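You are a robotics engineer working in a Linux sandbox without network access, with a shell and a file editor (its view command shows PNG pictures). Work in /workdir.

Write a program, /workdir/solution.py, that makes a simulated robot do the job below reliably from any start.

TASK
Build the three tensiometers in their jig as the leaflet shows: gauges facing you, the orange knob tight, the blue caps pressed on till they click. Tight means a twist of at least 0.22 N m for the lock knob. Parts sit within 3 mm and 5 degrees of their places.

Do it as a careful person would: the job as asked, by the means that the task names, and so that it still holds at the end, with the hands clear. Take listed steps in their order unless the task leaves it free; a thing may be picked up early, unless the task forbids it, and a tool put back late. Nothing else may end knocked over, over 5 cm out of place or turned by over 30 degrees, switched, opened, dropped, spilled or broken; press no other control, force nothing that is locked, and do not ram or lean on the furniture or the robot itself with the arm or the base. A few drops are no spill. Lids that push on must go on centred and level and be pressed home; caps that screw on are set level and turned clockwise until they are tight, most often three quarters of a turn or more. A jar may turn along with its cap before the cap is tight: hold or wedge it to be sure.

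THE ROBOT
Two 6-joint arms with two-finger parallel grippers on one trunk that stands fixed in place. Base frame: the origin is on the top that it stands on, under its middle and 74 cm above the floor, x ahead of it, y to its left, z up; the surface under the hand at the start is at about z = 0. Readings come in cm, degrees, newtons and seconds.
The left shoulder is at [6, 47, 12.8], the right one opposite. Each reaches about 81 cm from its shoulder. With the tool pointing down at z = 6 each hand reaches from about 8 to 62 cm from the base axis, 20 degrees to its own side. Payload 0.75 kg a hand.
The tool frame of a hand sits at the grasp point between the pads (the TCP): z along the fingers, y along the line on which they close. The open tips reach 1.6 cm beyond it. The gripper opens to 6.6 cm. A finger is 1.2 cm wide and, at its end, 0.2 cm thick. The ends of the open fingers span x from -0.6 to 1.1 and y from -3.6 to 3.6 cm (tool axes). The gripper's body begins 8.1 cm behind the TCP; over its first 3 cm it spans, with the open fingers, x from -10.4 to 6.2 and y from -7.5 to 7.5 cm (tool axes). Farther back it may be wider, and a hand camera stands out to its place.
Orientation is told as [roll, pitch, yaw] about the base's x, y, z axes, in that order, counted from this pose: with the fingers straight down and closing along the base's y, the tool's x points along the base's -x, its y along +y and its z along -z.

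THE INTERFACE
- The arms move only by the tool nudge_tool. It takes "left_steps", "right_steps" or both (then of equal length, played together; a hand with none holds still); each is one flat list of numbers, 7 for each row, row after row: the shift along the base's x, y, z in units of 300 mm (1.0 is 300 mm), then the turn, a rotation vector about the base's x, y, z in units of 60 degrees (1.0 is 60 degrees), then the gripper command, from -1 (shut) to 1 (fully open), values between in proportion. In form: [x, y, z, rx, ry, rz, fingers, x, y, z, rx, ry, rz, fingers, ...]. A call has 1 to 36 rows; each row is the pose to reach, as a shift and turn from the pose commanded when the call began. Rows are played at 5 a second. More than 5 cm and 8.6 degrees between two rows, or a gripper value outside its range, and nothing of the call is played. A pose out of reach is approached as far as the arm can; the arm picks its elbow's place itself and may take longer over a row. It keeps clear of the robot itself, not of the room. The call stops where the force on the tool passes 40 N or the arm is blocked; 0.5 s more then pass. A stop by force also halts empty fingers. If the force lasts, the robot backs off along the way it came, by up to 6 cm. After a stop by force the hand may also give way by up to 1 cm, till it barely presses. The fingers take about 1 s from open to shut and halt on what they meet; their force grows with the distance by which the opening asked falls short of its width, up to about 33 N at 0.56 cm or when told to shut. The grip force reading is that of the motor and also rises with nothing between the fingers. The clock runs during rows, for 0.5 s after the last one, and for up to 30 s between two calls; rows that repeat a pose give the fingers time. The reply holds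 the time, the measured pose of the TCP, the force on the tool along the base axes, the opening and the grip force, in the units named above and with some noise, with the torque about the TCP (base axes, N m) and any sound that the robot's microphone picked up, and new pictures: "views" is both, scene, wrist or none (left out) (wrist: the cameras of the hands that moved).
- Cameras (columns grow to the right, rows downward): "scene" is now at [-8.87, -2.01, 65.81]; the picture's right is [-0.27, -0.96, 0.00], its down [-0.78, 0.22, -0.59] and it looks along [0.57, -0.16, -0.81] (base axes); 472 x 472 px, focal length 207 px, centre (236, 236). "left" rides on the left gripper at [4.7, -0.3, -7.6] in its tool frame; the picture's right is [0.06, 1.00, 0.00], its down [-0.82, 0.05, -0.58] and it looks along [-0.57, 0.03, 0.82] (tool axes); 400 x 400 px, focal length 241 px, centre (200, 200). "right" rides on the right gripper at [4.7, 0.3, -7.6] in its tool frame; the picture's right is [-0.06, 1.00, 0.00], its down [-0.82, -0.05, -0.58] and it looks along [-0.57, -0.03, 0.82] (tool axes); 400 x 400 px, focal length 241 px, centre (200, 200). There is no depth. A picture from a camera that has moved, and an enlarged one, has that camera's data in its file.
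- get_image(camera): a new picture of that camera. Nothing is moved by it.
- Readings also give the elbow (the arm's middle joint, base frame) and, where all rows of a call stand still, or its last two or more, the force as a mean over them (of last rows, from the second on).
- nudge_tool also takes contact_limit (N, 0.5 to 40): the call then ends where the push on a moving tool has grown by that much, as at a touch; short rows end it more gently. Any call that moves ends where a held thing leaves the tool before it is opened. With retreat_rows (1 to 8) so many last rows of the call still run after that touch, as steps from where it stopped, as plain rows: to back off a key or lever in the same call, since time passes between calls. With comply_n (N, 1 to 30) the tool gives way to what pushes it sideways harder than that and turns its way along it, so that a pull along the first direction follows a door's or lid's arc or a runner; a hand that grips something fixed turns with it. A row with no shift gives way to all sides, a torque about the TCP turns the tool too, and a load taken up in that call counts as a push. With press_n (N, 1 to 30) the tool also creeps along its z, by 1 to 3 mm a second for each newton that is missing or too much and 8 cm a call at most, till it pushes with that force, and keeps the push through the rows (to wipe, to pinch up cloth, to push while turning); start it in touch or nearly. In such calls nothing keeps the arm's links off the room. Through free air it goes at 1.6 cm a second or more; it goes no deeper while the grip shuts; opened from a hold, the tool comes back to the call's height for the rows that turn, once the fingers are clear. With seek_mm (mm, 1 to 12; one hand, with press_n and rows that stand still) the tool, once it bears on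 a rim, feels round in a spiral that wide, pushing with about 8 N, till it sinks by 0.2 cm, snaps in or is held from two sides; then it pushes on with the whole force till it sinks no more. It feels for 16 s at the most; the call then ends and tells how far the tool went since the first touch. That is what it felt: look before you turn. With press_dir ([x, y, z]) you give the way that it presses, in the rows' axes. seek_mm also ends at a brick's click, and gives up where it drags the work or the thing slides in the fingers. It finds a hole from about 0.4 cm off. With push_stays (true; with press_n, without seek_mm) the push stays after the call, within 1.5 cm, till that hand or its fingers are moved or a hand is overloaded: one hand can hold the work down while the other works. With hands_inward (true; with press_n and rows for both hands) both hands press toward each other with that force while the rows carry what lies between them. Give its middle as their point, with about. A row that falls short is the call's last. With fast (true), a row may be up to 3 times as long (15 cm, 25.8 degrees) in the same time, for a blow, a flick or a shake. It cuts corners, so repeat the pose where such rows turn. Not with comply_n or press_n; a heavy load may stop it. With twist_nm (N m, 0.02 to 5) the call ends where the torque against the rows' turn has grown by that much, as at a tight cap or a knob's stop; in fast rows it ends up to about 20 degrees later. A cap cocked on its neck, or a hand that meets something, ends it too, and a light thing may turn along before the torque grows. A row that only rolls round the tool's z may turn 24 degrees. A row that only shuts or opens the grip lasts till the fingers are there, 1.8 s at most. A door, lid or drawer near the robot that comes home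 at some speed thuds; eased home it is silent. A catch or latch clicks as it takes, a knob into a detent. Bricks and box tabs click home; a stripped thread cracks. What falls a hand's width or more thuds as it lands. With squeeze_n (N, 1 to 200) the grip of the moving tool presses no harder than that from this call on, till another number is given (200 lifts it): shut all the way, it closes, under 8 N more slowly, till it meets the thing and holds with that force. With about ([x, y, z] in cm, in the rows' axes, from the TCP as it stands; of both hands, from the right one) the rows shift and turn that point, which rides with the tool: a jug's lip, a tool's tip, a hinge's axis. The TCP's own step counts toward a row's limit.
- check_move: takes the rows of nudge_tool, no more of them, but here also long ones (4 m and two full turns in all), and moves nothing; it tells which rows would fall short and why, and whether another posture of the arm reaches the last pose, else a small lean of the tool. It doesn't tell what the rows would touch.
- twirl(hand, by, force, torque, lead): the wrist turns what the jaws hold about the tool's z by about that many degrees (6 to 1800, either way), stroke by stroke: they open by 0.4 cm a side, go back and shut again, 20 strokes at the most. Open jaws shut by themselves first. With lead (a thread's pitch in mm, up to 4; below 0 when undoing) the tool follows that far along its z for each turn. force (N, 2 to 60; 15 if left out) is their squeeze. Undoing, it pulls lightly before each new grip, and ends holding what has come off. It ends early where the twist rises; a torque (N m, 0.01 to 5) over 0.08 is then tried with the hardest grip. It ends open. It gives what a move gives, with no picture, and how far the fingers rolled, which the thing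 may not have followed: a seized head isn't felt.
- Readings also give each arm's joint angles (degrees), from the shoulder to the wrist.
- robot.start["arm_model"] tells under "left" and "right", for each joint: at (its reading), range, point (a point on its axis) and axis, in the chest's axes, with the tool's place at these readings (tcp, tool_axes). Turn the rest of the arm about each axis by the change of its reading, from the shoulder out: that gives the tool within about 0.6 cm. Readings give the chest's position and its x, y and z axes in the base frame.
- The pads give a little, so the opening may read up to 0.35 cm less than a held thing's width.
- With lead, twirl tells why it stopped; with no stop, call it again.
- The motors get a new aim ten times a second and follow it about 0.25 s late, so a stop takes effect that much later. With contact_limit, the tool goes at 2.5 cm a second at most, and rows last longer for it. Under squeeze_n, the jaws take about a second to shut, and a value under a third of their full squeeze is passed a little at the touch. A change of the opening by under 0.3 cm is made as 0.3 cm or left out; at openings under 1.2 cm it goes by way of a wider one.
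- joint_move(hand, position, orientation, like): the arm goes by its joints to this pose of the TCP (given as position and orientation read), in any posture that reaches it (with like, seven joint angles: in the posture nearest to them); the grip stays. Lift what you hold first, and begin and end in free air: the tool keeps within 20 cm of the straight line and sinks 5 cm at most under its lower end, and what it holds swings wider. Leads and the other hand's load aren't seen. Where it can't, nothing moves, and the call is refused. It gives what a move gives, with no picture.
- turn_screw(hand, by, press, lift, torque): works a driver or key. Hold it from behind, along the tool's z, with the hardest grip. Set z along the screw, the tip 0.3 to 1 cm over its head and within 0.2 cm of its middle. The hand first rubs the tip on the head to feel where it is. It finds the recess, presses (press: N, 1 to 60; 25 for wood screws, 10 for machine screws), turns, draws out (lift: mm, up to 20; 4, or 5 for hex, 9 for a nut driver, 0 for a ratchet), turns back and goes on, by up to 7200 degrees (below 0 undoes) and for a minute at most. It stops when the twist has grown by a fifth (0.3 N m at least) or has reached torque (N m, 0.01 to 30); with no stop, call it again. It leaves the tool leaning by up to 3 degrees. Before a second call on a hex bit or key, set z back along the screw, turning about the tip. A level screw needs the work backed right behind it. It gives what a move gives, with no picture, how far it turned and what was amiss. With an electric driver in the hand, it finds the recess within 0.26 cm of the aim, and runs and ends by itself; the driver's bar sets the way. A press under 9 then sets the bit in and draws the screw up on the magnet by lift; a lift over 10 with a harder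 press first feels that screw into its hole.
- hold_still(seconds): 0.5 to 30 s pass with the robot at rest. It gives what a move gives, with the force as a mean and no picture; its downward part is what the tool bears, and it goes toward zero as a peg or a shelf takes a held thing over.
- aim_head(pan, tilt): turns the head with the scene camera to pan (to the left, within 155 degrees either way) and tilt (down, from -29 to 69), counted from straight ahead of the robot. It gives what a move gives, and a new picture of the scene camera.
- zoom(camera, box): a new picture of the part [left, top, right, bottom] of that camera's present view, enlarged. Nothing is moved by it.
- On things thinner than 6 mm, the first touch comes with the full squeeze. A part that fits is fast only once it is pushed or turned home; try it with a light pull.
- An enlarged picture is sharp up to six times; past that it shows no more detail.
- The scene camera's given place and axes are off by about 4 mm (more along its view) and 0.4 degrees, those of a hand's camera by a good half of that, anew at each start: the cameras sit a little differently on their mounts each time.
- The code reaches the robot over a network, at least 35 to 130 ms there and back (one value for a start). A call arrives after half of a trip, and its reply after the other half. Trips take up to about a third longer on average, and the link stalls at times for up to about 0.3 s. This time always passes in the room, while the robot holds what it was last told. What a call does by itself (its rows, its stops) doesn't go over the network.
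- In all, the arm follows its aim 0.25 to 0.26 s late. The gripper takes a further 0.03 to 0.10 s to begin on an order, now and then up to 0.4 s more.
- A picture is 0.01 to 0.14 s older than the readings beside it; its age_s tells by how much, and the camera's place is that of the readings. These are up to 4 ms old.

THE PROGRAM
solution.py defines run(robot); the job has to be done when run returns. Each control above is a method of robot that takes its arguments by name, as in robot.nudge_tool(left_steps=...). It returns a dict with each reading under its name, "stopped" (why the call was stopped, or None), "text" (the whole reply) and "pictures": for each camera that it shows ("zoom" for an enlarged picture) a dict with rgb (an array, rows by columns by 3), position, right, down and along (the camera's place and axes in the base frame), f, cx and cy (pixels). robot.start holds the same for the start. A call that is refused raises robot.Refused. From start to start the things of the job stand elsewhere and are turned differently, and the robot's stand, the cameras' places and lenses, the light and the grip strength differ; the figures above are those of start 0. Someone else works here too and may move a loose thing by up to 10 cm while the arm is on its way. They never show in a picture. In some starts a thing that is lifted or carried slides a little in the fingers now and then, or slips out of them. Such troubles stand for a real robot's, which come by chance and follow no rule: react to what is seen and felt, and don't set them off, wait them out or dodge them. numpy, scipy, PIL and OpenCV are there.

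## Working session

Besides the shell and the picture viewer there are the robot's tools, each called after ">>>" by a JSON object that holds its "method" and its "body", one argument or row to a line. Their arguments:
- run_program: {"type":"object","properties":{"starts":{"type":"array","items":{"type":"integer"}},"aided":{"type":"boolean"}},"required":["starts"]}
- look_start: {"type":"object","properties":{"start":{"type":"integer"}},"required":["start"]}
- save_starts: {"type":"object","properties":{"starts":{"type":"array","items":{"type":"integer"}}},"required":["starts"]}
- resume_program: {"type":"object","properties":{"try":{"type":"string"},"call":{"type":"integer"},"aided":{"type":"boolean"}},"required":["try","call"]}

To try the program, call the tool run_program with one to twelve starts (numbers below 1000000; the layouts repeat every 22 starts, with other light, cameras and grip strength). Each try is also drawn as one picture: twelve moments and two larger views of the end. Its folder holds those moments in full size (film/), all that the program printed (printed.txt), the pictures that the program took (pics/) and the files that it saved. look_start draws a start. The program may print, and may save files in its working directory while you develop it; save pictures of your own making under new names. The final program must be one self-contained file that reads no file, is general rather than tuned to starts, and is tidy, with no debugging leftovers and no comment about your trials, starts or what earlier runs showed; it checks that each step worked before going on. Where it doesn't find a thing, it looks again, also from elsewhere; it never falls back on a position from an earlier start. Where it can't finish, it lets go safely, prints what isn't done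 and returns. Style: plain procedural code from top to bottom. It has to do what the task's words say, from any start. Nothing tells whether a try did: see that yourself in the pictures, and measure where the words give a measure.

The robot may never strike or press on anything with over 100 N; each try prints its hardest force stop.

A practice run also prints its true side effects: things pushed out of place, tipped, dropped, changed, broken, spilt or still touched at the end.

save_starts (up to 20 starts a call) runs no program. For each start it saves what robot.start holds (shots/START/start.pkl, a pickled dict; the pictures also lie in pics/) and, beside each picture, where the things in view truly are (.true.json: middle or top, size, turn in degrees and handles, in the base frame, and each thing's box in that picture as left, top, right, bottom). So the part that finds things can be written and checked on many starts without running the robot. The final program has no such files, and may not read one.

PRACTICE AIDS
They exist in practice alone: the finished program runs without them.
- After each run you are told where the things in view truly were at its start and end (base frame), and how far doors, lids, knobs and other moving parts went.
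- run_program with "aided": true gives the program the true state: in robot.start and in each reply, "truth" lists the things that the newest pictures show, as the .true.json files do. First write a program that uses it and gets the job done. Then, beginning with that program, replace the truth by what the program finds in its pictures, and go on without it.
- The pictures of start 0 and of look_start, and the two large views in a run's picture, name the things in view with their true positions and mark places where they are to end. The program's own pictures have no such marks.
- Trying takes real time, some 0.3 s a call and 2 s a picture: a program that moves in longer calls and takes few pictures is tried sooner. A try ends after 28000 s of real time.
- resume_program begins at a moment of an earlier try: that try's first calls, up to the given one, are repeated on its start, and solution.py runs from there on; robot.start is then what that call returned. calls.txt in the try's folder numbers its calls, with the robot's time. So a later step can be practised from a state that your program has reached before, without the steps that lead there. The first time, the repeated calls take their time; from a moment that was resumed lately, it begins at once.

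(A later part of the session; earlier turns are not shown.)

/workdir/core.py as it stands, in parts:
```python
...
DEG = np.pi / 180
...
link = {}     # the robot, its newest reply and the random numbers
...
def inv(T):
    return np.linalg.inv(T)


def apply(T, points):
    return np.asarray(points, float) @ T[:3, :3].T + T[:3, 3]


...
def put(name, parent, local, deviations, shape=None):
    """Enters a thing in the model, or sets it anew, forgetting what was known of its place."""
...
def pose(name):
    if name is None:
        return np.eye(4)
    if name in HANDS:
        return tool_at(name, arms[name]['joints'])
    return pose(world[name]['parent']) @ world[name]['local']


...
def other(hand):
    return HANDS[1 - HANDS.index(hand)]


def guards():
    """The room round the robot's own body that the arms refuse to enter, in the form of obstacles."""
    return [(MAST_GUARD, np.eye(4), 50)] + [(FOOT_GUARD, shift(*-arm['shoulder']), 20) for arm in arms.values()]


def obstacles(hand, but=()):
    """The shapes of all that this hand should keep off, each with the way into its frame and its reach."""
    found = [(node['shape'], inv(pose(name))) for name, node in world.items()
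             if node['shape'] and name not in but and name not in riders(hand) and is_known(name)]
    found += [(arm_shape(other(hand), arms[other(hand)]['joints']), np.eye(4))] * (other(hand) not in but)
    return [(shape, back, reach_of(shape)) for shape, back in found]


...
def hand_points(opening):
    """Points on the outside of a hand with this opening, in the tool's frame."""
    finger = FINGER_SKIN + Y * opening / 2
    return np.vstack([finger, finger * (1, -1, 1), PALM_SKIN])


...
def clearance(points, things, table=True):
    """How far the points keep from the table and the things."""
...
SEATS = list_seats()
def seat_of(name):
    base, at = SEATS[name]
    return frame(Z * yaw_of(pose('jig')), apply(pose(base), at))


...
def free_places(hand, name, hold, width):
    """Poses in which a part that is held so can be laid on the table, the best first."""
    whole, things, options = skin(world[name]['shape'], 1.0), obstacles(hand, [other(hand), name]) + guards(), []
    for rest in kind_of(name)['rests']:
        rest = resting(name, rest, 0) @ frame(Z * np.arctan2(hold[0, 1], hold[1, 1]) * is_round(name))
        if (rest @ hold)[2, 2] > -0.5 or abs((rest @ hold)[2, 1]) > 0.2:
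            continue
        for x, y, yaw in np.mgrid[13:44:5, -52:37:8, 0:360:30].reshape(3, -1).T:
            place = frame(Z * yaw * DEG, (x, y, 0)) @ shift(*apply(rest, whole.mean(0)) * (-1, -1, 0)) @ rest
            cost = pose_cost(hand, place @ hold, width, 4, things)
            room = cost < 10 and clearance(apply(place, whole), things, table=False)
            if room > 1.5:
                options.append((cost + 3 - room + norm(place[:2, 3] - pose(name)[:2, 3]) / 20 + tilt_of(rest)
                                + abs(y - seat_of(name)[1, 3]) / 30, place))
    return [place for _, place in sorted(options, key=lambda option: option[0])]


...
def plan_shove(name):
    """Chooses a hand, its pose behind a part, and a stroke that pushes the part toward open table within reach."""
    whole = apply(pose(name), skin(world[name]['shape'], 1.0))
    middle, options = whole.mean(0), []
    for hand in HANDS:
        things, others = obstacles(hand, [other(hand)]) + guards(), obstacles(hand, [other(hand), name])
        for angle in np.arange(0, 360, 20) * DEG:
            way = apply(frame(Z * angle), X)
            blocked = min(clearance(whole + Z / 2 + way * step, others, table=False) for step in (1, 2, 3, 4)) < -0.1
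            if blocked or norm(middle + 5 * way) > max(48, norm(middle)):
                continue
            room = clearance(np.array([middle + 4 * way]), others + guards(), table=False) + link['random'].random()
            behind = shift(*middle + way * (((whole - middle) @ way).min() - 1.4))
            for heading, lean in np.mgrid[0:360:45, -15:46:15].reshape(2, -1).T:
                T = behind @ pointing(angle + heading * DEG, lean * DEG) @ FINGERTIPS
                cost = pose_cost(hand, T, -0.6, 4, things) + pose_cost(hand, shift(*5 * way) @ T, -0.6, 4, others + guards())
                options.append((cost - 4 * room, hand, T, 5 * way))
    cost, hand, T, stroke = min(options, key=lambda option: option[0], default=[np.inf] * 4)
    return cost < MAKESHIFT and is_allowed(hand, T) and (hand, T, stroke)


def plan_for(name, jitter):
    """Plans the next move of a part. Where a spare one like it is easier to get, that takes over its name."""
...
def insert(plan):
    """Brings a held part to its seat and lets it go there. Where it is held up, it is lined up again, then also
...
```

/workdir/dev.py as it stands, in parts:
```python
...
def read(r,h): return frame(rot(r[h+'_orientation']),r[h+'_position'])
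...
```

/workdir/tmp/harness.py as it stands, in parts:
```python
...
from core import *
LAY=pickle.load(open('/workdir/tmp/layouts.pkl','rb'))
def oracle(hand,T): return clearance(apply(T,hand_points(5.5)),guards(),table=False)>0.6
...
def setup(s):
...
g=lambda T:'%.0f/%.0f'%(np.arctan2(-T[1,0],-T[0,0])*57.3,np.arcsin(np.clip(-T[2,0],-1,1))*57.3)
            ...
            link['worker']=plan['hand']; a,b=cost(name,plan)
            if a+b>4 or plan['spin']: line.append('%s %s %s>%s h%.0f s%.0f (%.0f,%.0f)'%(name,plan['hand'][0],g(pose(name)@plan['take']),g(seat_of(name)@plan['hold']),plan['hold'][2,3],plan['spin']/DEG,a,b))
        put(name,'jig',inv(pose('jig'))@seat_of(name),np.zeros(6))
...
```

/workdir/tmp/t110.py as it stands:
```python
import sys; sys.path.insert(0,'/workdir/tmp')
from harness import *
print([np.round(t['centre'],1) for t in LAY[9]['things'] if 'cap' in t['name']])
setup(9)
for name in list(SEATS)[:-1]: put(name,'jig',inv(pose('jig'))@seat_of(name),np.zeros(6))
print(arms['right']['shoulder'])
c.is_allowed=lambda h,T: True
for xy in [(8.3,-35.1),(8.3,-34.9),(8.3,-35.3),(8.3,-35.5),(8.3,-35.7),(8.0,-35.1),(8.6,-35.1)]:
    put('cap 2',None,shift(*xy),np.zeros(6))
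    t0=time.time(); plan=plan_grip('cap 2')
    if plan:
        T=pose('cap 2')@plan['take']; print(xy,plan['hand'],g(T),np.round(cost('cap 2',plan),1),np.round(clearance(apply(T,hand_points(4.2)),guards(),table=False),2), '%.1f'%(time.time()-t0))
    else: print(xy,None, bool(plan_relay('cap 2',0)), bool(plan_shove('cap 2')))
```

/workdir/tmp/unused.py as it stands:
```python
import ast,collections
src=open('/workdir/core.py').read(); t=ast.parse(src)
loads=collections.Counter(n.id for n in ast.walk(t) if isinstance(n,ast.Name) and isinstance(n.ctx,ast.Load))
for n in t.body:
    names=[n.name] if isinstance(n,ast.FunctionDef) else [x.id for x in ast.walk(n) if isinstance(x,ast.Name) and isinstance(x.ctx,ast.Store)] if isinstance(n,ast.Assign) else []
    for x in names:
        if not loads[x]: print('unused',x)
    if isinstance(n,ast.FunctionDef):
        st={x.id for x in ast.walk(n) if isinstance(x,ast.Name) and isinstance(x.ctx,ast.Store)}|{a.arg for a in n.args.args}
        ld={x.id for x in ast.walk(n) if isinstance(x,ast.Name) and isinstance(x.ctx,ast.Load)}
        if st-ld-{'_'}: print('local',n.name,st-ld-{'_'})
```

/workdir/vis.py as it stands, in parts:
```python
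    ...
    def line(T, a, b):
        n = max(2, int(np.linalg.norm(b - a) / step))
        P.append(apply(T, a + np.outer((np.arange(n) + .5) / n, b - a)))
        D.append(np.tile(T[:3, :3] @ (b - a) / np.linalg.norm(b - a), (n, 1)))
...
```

```bash
cd /workdir && for f in tmp/core_041.py tmp/core_044.py; do echo == $f; grep -n "^def pose_cost" -A 20 $f; grep -n "^def best_take" -A 14 $f;  grep -n "FOOT_GUARD, \|^FINGER_SKIN\|^def opening_for" -A1 $f; done; sed -n 208,240p src/f_move.py; sed -n 178,228p src/h_job.py; grep -n "^FINGER_SKIN" -A3 src/*.py
```

```text
== tmp/core_041.py
1159:def pose_cost(hand, T, width, rise, things):
1160-    """What speaks against working at this pose of the tool and coming to it from above."""
1161-    if T[2, 2] > -0.3:
1162-        return np.inf
1163-    high = shift(z=rise) @ T
1164-    cost = strain(hand, T) + strain(hand, high) / 2
1165-    if cost > 30 or np.abs(joints_to_read(hand, high) - joints_to_read(hand, T)).max() > 70 * DEG:
1166-        return np.inf
1167-    points = apply(T, hand_points(opening_for(width)))
1168-    for height in (0, rise / 2, rise):
1169-        room = clearance(points + Z * height, things)
1170-        if room < 0.1:
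1171-            return np.inf
1172-        cost += (max(0, 1.8 - room) / 1.1) ** 2
1173-    return cost
1174-
1175-
1176-def hover_height(name, T):
1177-    """How far above T the tool is clear of a part's top."""
1178-    return max(3.0, extent(name)[:, 2].max() + 2.5 - T[2, 3])
1179-
1187:def best_take(hand, name, grip, most, jitter):
1188-    """The cost and the pose, in the part's frame, of the best way round to take it with a grip; None over the most."""
1189-    kind, place, things, options = kind_of(name), pose(name), obstacles(hand, [other(hand)]) + guards(), []
1190-    top = extent(name)[:, 2].max()
1191-    for turn in kind['turns']:
1192-        for skew in kind['skews'] if tilt_of(place) < 20 * DEG else [0]:
1193-            T = place @ turn @ skewed(grip['pose'], skew)
1194-            cost = pose_cost(hand, T, grip['width'], max(3.0, top + 2.5 - T[2, 3]), things)
1195-            options.append((cost + abs(skew) / 3 + jitter * link['random'].random(), T))
1196-    for cost, T in sorted(options, key=lambda option: option[0]):
1197-        if cost < most and is_allowed(hand, T):
1198-            return cost, inv(place) @ T
1199-
1200-
1201-def plan_grip(name, jitter=0.0):
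234:FOOT_GUARD, MAST_GUARD = [rod(11.2, -12.8, -4.5)], [rod(6.4, 0, 4.4), rod(4.7, 0, 45, frame(-Y * 14 * DEG))]
235-
--
851:FINGER_SKIN, PALM_SKIN = skin(finger_shape(0, 1), 0.9), skin(PALM + HAND_CAMERA, 1.5)
852-
--
962:    return [(MAST_GUARD, np.eye(4), 50)] + [(FOOT_GUARD, shift(*-arm['shoulder']), 20) for arm in arms.values()]
963-
--
1126:def opening_for(width):
1127-    return min(6.6, width + 1.8)
== tmp/core_044.py
1199:def pose_cost(hand, T, width, rise, things):
1200-    """What speaks against working at this pose of the tool and coming to it from above."""
1201-    if T[2, 2] > -0.3:
1202-        return np.inf
1203-    high = shift(z=rise) @ T
1204-    cost = strain(hand, T) + strain(hand, high) / 2
1205-    if cost > 30 or np.abs(joints_to_read(hand, high) - joints_to_read(hand, T)).max() > 70 * DEG:
1206-        return np.inf
1207-    points = np.vstack([apply(T, hand_points(opening_for(width))), forearm_points(hand, T)])
1208-    for height in (0, rise / 2, rise):
1209-        room = clearance(points + Z * height, things)
1210-        if room < 0.1:
1211-            return np.inf
1212-        cost += (max(0, 1.8 - room) / 1.1) ** 2
1213-    points = (points + Z * np.arange(rise + 2, 24, 2)[:, None, None]).reshape(-1, 3)
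1214-    room = clearance(points[points[:, 2] < TALLEST + 2.2], things, table=False)
1215-    return cost + (max(0, 2.2 - room) / 0.6) ** 2 if room > 0.6 else np.inf
1216-
1217-
1218-def hover_height(name, T):
1219-    """How far above T the tool is clear of a part's top."""
1229:def best_take(hand, name, grip, most, jitter):
1230-    """The cost and the pose, in the part's frame, of the best way round to take it with a grip; None over the most."""
1231-    kind, place, things, options = kind_of(name), pose(name), obstacles(hand, [other(hand)]) + guards(), []
1232-    top = extent(name)[:, 2].max()
1233-    for turn in kind['turns']:
1234-        for skew in kind['skews'] if tilt_of(place) < 20 * DEG else [0]:
1235-            T = place @ turn @ skewed(grip['pose'], skew)
1236-            cost = pose_cost(hand, T, grip['width'], max(3.0, top + 2.5 - T[2, 3]), things)
1237-            options.append((cost + abs(skew) / 3 + jitter * link['random'].random(), T))
1238-    for cost, T in sorted(options, key=lambda option: option[0]):
1239-        if cost < most and is_allowed(hand, T):
1240-            return cost, inv(place) @ T
1241-
1242-
1243-def plan_grip(name, jitter=0.0):
239:FOOT_GUARD, MAST_GUARD = [rod(11.2, -12.8, -4.5)], [rod(6.4, 0, 4.4), rod(4.7, 0, 45, frame(-Y * 14 * DEG))]
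240-
--
876:FINGER_SKIN, PALM_SKIN = skin(finger_shape(0, 1), 0.9), skin(PALM + HAND_CAMERA, 1.5)
877-FOREARM_SKIN = skin([rod(3.5, -16, 2)], 2.5)
--
989:    return [(MAST_GUARD, np.eye(4), 50)] + [(FOOT_GUARD, shift(*-arm['shoulder']), 20) for arm in arms.values()]
990-
--
1165:def opening_for(width):
1166-    return min(6.6, width + 1.8)

def travel(hand, goal):
    """Takes the hand to a pose by the lowest way that is clear."""
    if norm(difference(above(pose(hand), 0), pose(hand))) > 0.5:
        move(hand, above(pose(hand), 0), push=0)
    start, things, load = pose(hand), obstacles(hand), load_of(hand)
    own = points = hand_points(arms[hand]['opening'])
    if load:
        points = np.vstack([own, apply(world[load]['local'], skin(world[load]['shape'], 1.2))])

    def room_at(T):
        return min(clearance(np.vstack([apply(T, points), forearm_points(hand, T)]), things),
                   clearance(apply(T, own), guards(), table=False) + 0.5)

    best, best_lack = None, np.inf
    for height in (0, 12, 16, 20, 24, 28, 32, 37):
        up, over = raised(hand, start, height), raised(hand, goal, height)
        legs = (straight(hand, start, up, 2.0), swing(hand, joints_to_read(hand, up), joints_to_read(hand, over)),
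                straight(hand, over, goal, 1.8))
        if is_playable(hand, sum(legs, [])):
            rising, crossing, sinking = (min(room_at(tool_at(hand, joints)) for joints in leg) for leg in legs)
            lack = max(2 * (min(room_at(start), 0.6) - rising), 2.3 - crossing, 3 * (min(room_at(goal), 0.7) - sinking))
            if lack < best_lack - 0.1:
                best, best_lack = sum(legs, []), lack
            if lack < 0.3:
                break
    return best_lack < 1.2 and follow(hand, best + best[-1:] * 2, in_the_open=True)


def park(hand):
    """Takes the hand up and aside, out of the pictures and out of the other arm's way."""
    goal = shift(*arms[hand]['shoulder'] * (1, 1, 0)) @ shift(23, 0, 29) @ pointing(0, 10 * DEG)
    return norm(difference(goal, pose(hand))[:3]) < 5 or travel(hand, goal)
    for hand in HANDS[::-1]:
        park(other(hand))
        for heading in (-60, 0, 60):
            if take_vantage(hand, apply(pose('jig'), (0, 0, 4)), 26, heading):
                look(hand, parts())
    return True


# ---------------------------------------------------------------- taking and setting a part

def root_of(name):
    return name if world[name]['parent'] is None else root_of(world[name]['parent'])


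def holds(hand, width):
    return abs(arms[hand]['opening'] - width + 0.15) < 0.4


def loosen_in_hand(hand, name, slide, swivel_deg):
    """Takes in that a part may have slid along the pads and swivelled between them."""
    loosen(name, np.array([slide, 0.02, slide, 0.3 * DEG, swivel_deg * DEG, 0.3 * DEG]), pose(hand) @ shift(*PAD))


def take(plan):
    """Looks at a part from above and from near, and grips it. False if it is not in the hand then."""
    hand, name, root = plan['hand'], plan['name'], root_of(plan['name'])
    link['worker'] = hand
    park(other(hand))
    set_fingers(hand, opening_for(plan['width']))
    if not travel(hand, above(pose(name) @ plan['take'], hover_height(name, pose(name) @ plan['take']))):
        return False
    if root != 'jig':
        loosen_on_table(root, 0.3, 2)
    # The bar's long edges fit even where it has been pushed along its length, so it has to fit well or be searched for.
    least = 0.8 if name == 'bar' and 'last seen' not in world[name] else LEAST_FIT
    seen = look(hand, riders(root), extent(root, 2), least)
    if not seen[name] or not move(hand, above(pose(name) @ plan['take'], 1.5), 1.2):
        return False
    if not look(hand, [root] + [name] * (name != root), extent(name, 2))[name]:
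        return False
    if not settle(hand, pose(name) @ plan['take'], PAD, 0.1):
        return False
    set_fingers(hand, 0)
    if not holds(hand, plan['width']):
        set_fingers(hand, opening_for(plan['width']))
        return False
    world[name]['home'] = world[name]['parent'], world[name]['local']
    put(name, hand, inv(plan['hold']), np.zeros(6))
    loosen(name, spread(0.14, 0.12, 2.5, 2.5), pose(hand) @ shift(*PAD))
    return True

src/f_move.py:11:FINGER_SKIN, PALM_SKIN = skin(finger_shape(0, 1), 0.9), skin(PALM + HAND_CAMERA, 1.5)
src/f_move.py-12-FOREARM_SKIN = skin([rod(3.5, -16, 2)], 2.5)
src/f_move.py-13-
src/f_move.py-14-
```

```bash
cd /workdir && grep -a -n "CHECKPOINT cap 1" -A 75 runs/041_start53/log.txt | grep -a -v "  move" | cut -c1-210 | head -50; sed -n '/CHECKPOINT cap 2/,/TAKE/p' runs/041_start53/log.txt | cut -c1-210
```

```text
694:590 CHECKPOINT cap 1 590
695-591   text: every row is in reach
696-592   text: every row is in reach
697-592 PLAN cap 1 right at [ 13.34 -36.46  -0.  ] tilt 0 (head 60 lean 15 z 2.0) (head 15 lean 15 z 21.0) spin 0 w 2.40
698-593 fingers right 4.20 4.19 0.10
699-594 travel right True t 1059.00 q [ 56.  -8. 136.   0.  68.  -3.] miss [0.19 0.07 0.03]
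700-595 look right cap 1 + 0.79,1.00 d0.10 
702-597 look right cap 1 + 0.76,0.97 d0.02 
704-599 fingers right 0 2.28 26.40
705-599 TAKE ['cap 1'] True
707-600 LIFT ['cap 1'] True
708-601 travel right True t 1069.20 q [ 40.  20.  66.   8. 110.  27.] miss [ 0.13 -0.04 -0.11]
709-602 look right jig + 0.56,0.81 d0.01 | head 1 + 0.73,1.00 d0.12 | cap 1 + 0.66,0.97 d0.08 
710-603 look scene jig + 0.77,0.99 d0.03 | head 1 + 0.82,1.00 d0.06 | cap 1 + 0.86,1.00 d0.03 
712-605 look right jig + 0.70,0.88 d0.08 | head 1 + 0.63,1.00 d0.04 | cap 1 + 0.74,0.90 d0.01 
716-608 LINE_UP ['cap 1'] True
725-617   text: heard: snap
727-618 LOWER ['cap 1'] -0.10
728-619 fingers right 4.20 4.17 0.10
730-620 INSERT ['cap 1'] True
731-621 look right jig + 0.66,0.82 d0.07 | cap 1 + 0.76,0.83 d0.13 
732-622 look scene jig + 0.78,0.97 d0.04 | cap 1 + 0.84,1.00 d0.02 
733-622 CHECK ['right', 'cap 1'] True
734-622 FIT cap 1 True [-0.01  0.   -0.01 -0.85 -4.15 -0.07] t 1091.80
735-622 PRESS_HOME ['cap 1'] True
736-622 CHECKPOINT cap 2 622
737-623   text: every row is in reach
738-624   text: every row is in reach
739-624 PLAN cap 2 right at [  8.84 -35.04  -0.  ] tilt 0 (head 78 lean 16 z 2.2) (head 0 lean 15 z 23.0) spin 0 w 2.40
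740-625 fingers right 4.20 4.17 0.00
741-626 travel right True t 1100.50 q [ 70.  -9. 137.   6.  69. -10.] miss [0.06 0.09 0.1 ]
742-627 look right cap 2 + 0.75,1.00 d0.17 
744-629 look right cap 2 + 0.77,1.00 d0.05 
748-633 fingers right 0 2.32 26.20
749-633 TAKE ['cap 2'] True
751-634 LIFT ['cap 2'] True
752-635 travel right True t 1113.80 q [ 29.  10.  74.   9. 111.  31.] miss [-0.04  0.06 -0.1 ]
753-636 look right jig + 0.60,0.73 d0.11 | head 2 + 0.68,0.96 d0.13 | cap 2 + 0.60,0.97 d0.23 
754-637 look scene jig + 0.77,0.98 d0.02 | head 2 + 0.76,0.98 d0.05 | cap 2 + 0.87,1.00 d0.02 
756-639 look right jig + 0.74,0.85 d0.01 | head 2 + 0.70,1.00 d0.04 | cap 2 + 0.70,0.97 d0.01 
765-647 LINE_UP ['cap 2'] True
622 CHECKPOINT cap 2 622
623   text: every row is in reach
624   text: every row is in reach
624 PLAN cap 2 right at [  8.84 -35.04  -0.  ] tilt 0 (head 78 lean 16 z 2.2) (head 0 lean 15 z 23.0) spin 0 w 2.40
625 fingers right 4.20 4.17 0.00
626 travel right True t 1100.50 q [ 70.  -9. 137.   6.  69. -10.] miss [0.06 0.09 0.1 ]
627 look right cap 2 + 0.75,1.00 d0.17 
628   move r  miss [ 0.09 -0.01 -0.01] 0.5deg push None F [0.5, 1.6, 2.9]  gap 4.17
629 look right cap 2 + 0.77,1.00 d0.05 
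630   move r  miss [ 0.03 -0.1  -0.06] 0.3deg push None F [0.0, 1.1, 2.4]  gap 4.17
631   move r  miss [-0.11 -0.15 -0.09] 0.4deg push None F [-0.9, -2.9, -1.0]  gap 4.17
632   move r  miss [ 0.02 -0.01  0.01] 0.4deg push None F [-1.6, -1.1, -2.0]  gap 4.17
633 fingers right 0 2.32 26.20
633 TAKE ['cap 2'] True
```

```bash
cd /workdir && python3 - <<'EOF'
p='src/g_plan.py'
s=open(p).read()
old="""        room = clearance(points + Z * height, things)
        if room < 0.1:
            return np.inf
        cost += (max(0, 1.8 - room) / 1.1) ** 2
"""
new="""        room, leeway = clearance(points + Z * height, things), clearance(points + Z * height, guards(), table=False)
        if room < 0.1 or leeway < -0.3:
            return np.inf
        cost += (max(0, 1.8 - min(room, leeway)) / 1.1) ** 2
"""
assert old in s; s=s.replace(old,new)
for old,new in [("pose(name), obstacles(hand, [other(hand)]) + guards(), []","pose(name), obstacles(hand, [other(hand)]), []"),
 ("things, others = obstacles(hand, [other(hand)]) + guards(), obstacles(hand, [other(hand), name])","things, others = obstacles(hand, [other(hand)]), obstacles(hand, [other(hand), name])"),
 ("-0.6, 4, others + guards())","-0.6, 4, others)"),
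 ("obstacles(hand, [other(hand), name]) + guards(), []","obstacles(hand, [other(hand), name]), []"),
 ("room = cost < 10 and clearance(apply(place, whole), things, table=False)","room = cost < 10 and clearance(apply(place, whole), things + guards(), table=False)"),
 ]:
    assert old in s, old; s=s.replace(old,new)
open(p,'w').write(s)
EOF
python3 build.py; grep -n "guards()" core.py | cut -c1-150
cat > tmp/t112.py <<'EOF'
import sys,pickle,time,importlib; sys.path.insert(0,'/workdir/tmp'); sys.path.insert(0,'/workdir')
if sys.argv[1]!='core': sys.modules['core']=importlib.import_module(sys.argv[1])
from harness import *
c.is_allowed=lambda h,T: clearance(apply(T,hand_points(4.2)),guards(),table=False)>-0.05
for s in range(22):
    setup(s); t0=time.time(); line=[]
    for name in SEATS:
        plan=plan_for(name,0)
        if not plan: line.append(name+' NONE')
        elif 'place' in plan: line.append(name+' RELAY')
        else:
            link['worker']=plan['hand']
            line.append('%s %s %s>%s h%.0f s%.0f'%(name,plan['hand'][0],g(pose(name)@plan['take']),g(seat_of(name)@plan['hold']),plan['hold'][2,3],plan['spin']/DEG))
        put(name,'jig',inv(pose('jig'))@seat_of(name),np.zeros(6))
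    for l in line: print(s,l,flush=True)
EOF
export OMP_NUM_THREADS=1; (timeout 400 python3 tmp/t112.py core > tmp/p_new.txt &  timeout 400 python3 tmp/t112.py core_049 > tmp/p_old.txt; wait); wc -l tmp/p_*.txt; diff tmp/p_old.txt tmp/p_new.txt | grep '^[<>]'; grep -c "NONE\|RELAY" tmp/p_new.txt
```

```text
1002:def guards():
1057:    for shape, back, _ in guards():
1066:    if clearance(apply(T, hand_points(6.6)), guards(), table=False) > 2.5:
1100:                   clearance(apply(T, own), guards(), table=False) + 0.5)
1226:        room, leeway = clearance(points + Z * height, things), clearance(points + Z * height, guards(), table=False)
1291:            room = cost < 10 and clearance(apply(place, whole), things + guards(), table=False)
1332:            room = clearance(np.array([middle + 4 * way]), others + guards(), table=False) + link['random'].random()
1420:        if cost < 20 and clearance(apply(T, points), things + guards()) > 2.9 and clearance(sight, things) > 1:
 126 tmp/p_new.txt
 126 tmp/p_old.txt
 252 total
0
```

```bash
cd /workdir; tail -2 tmp/p_new.txt tmp/p_old.txt; pgrep -af t112; sed -n 1214,1234p core.py; cmp core.py solution.py; OMP_NUM_THREADS=1 timeout 100 python3 tmp/t110.py
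```

```text
# ---------------------------------------------------------------- planning

def pose_cost(hand, T, width, rise, things):
    """What speaks against working at this pose of the tool and coming to it from above."""
    if T[2, 2] > -0.3:
        return np.inf
    high = shift(z=rise) @ T
    cost = strain(hand, T) + strain(hand, high) / 2
    if cost > 30 or np.abs(joints_to_read(hand, high) - joints_to_read(hand, T)).max() > 70 * DEG:
        return np.inf
    points = np.vstack([apply(T, hand_points(opening_for(width))), forearm_points(hand, T)])
    for height in (0, rise / 2, rise):
        room, leeway = clearance(points + Z * height, things), clearance(points + Z * height, guards(), table=False)
        if room < 0.1 or leeway < -0.3:
            return np.inf
        cost += (max(0, 1.8 - min(room, leeway)) / 1.1) ** 2
    points = (points + Z * np.arange(rise + 2, 24, 2)[:, None, None]).reshape(-1, 3)
    room = clearance(points[points[:, 2] < TALLEST + 2.2], things, table=False)
    return cost + (max(0, 2.2 - room) / 0.6) ** 2 if room > 0.6 else np.inf


core.py solution.py differ: byte 59456, line 1226
[array([  8.3, -35.1,   0.9]), array([ 12.8, -36.5,   0.9]), array([ 18.2, -57.1,   0.9])]
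[  5.98 -47.    12.8 ]
(8.3, -35.1) right 77/-15 [inf  1.] 0.21 3.1
(8.3, -34.9) right 77/-15 [inf  1.] 0.39 3.2
(8.3, -35.3) right 77/-15 [inf  1.] 0.02 2.9
(8.3, -35.5) right 77/-15 [inf  1.] -0.17 2.8
(8.3, -35.7) right 77/-22 [inf  1.] -0.29 2.8
(8.0, -35.1) right 77/-15 [inf  1.] 0.1 2.8
(8.6, -35.1) right 77/-15 [inf  1.] 0.32 3.1tail: option used in invalid context -- 2
```

```bash
cd /workdir && python3 tmp/unused.py; awk 'length>125' core.py; cp core.py solution.py; cp core.py tmp/core_050.py; python3 -c "
import ast;ast.parse(open('solution.py').read());print('ok')"
```

```text
unused run
ok
```

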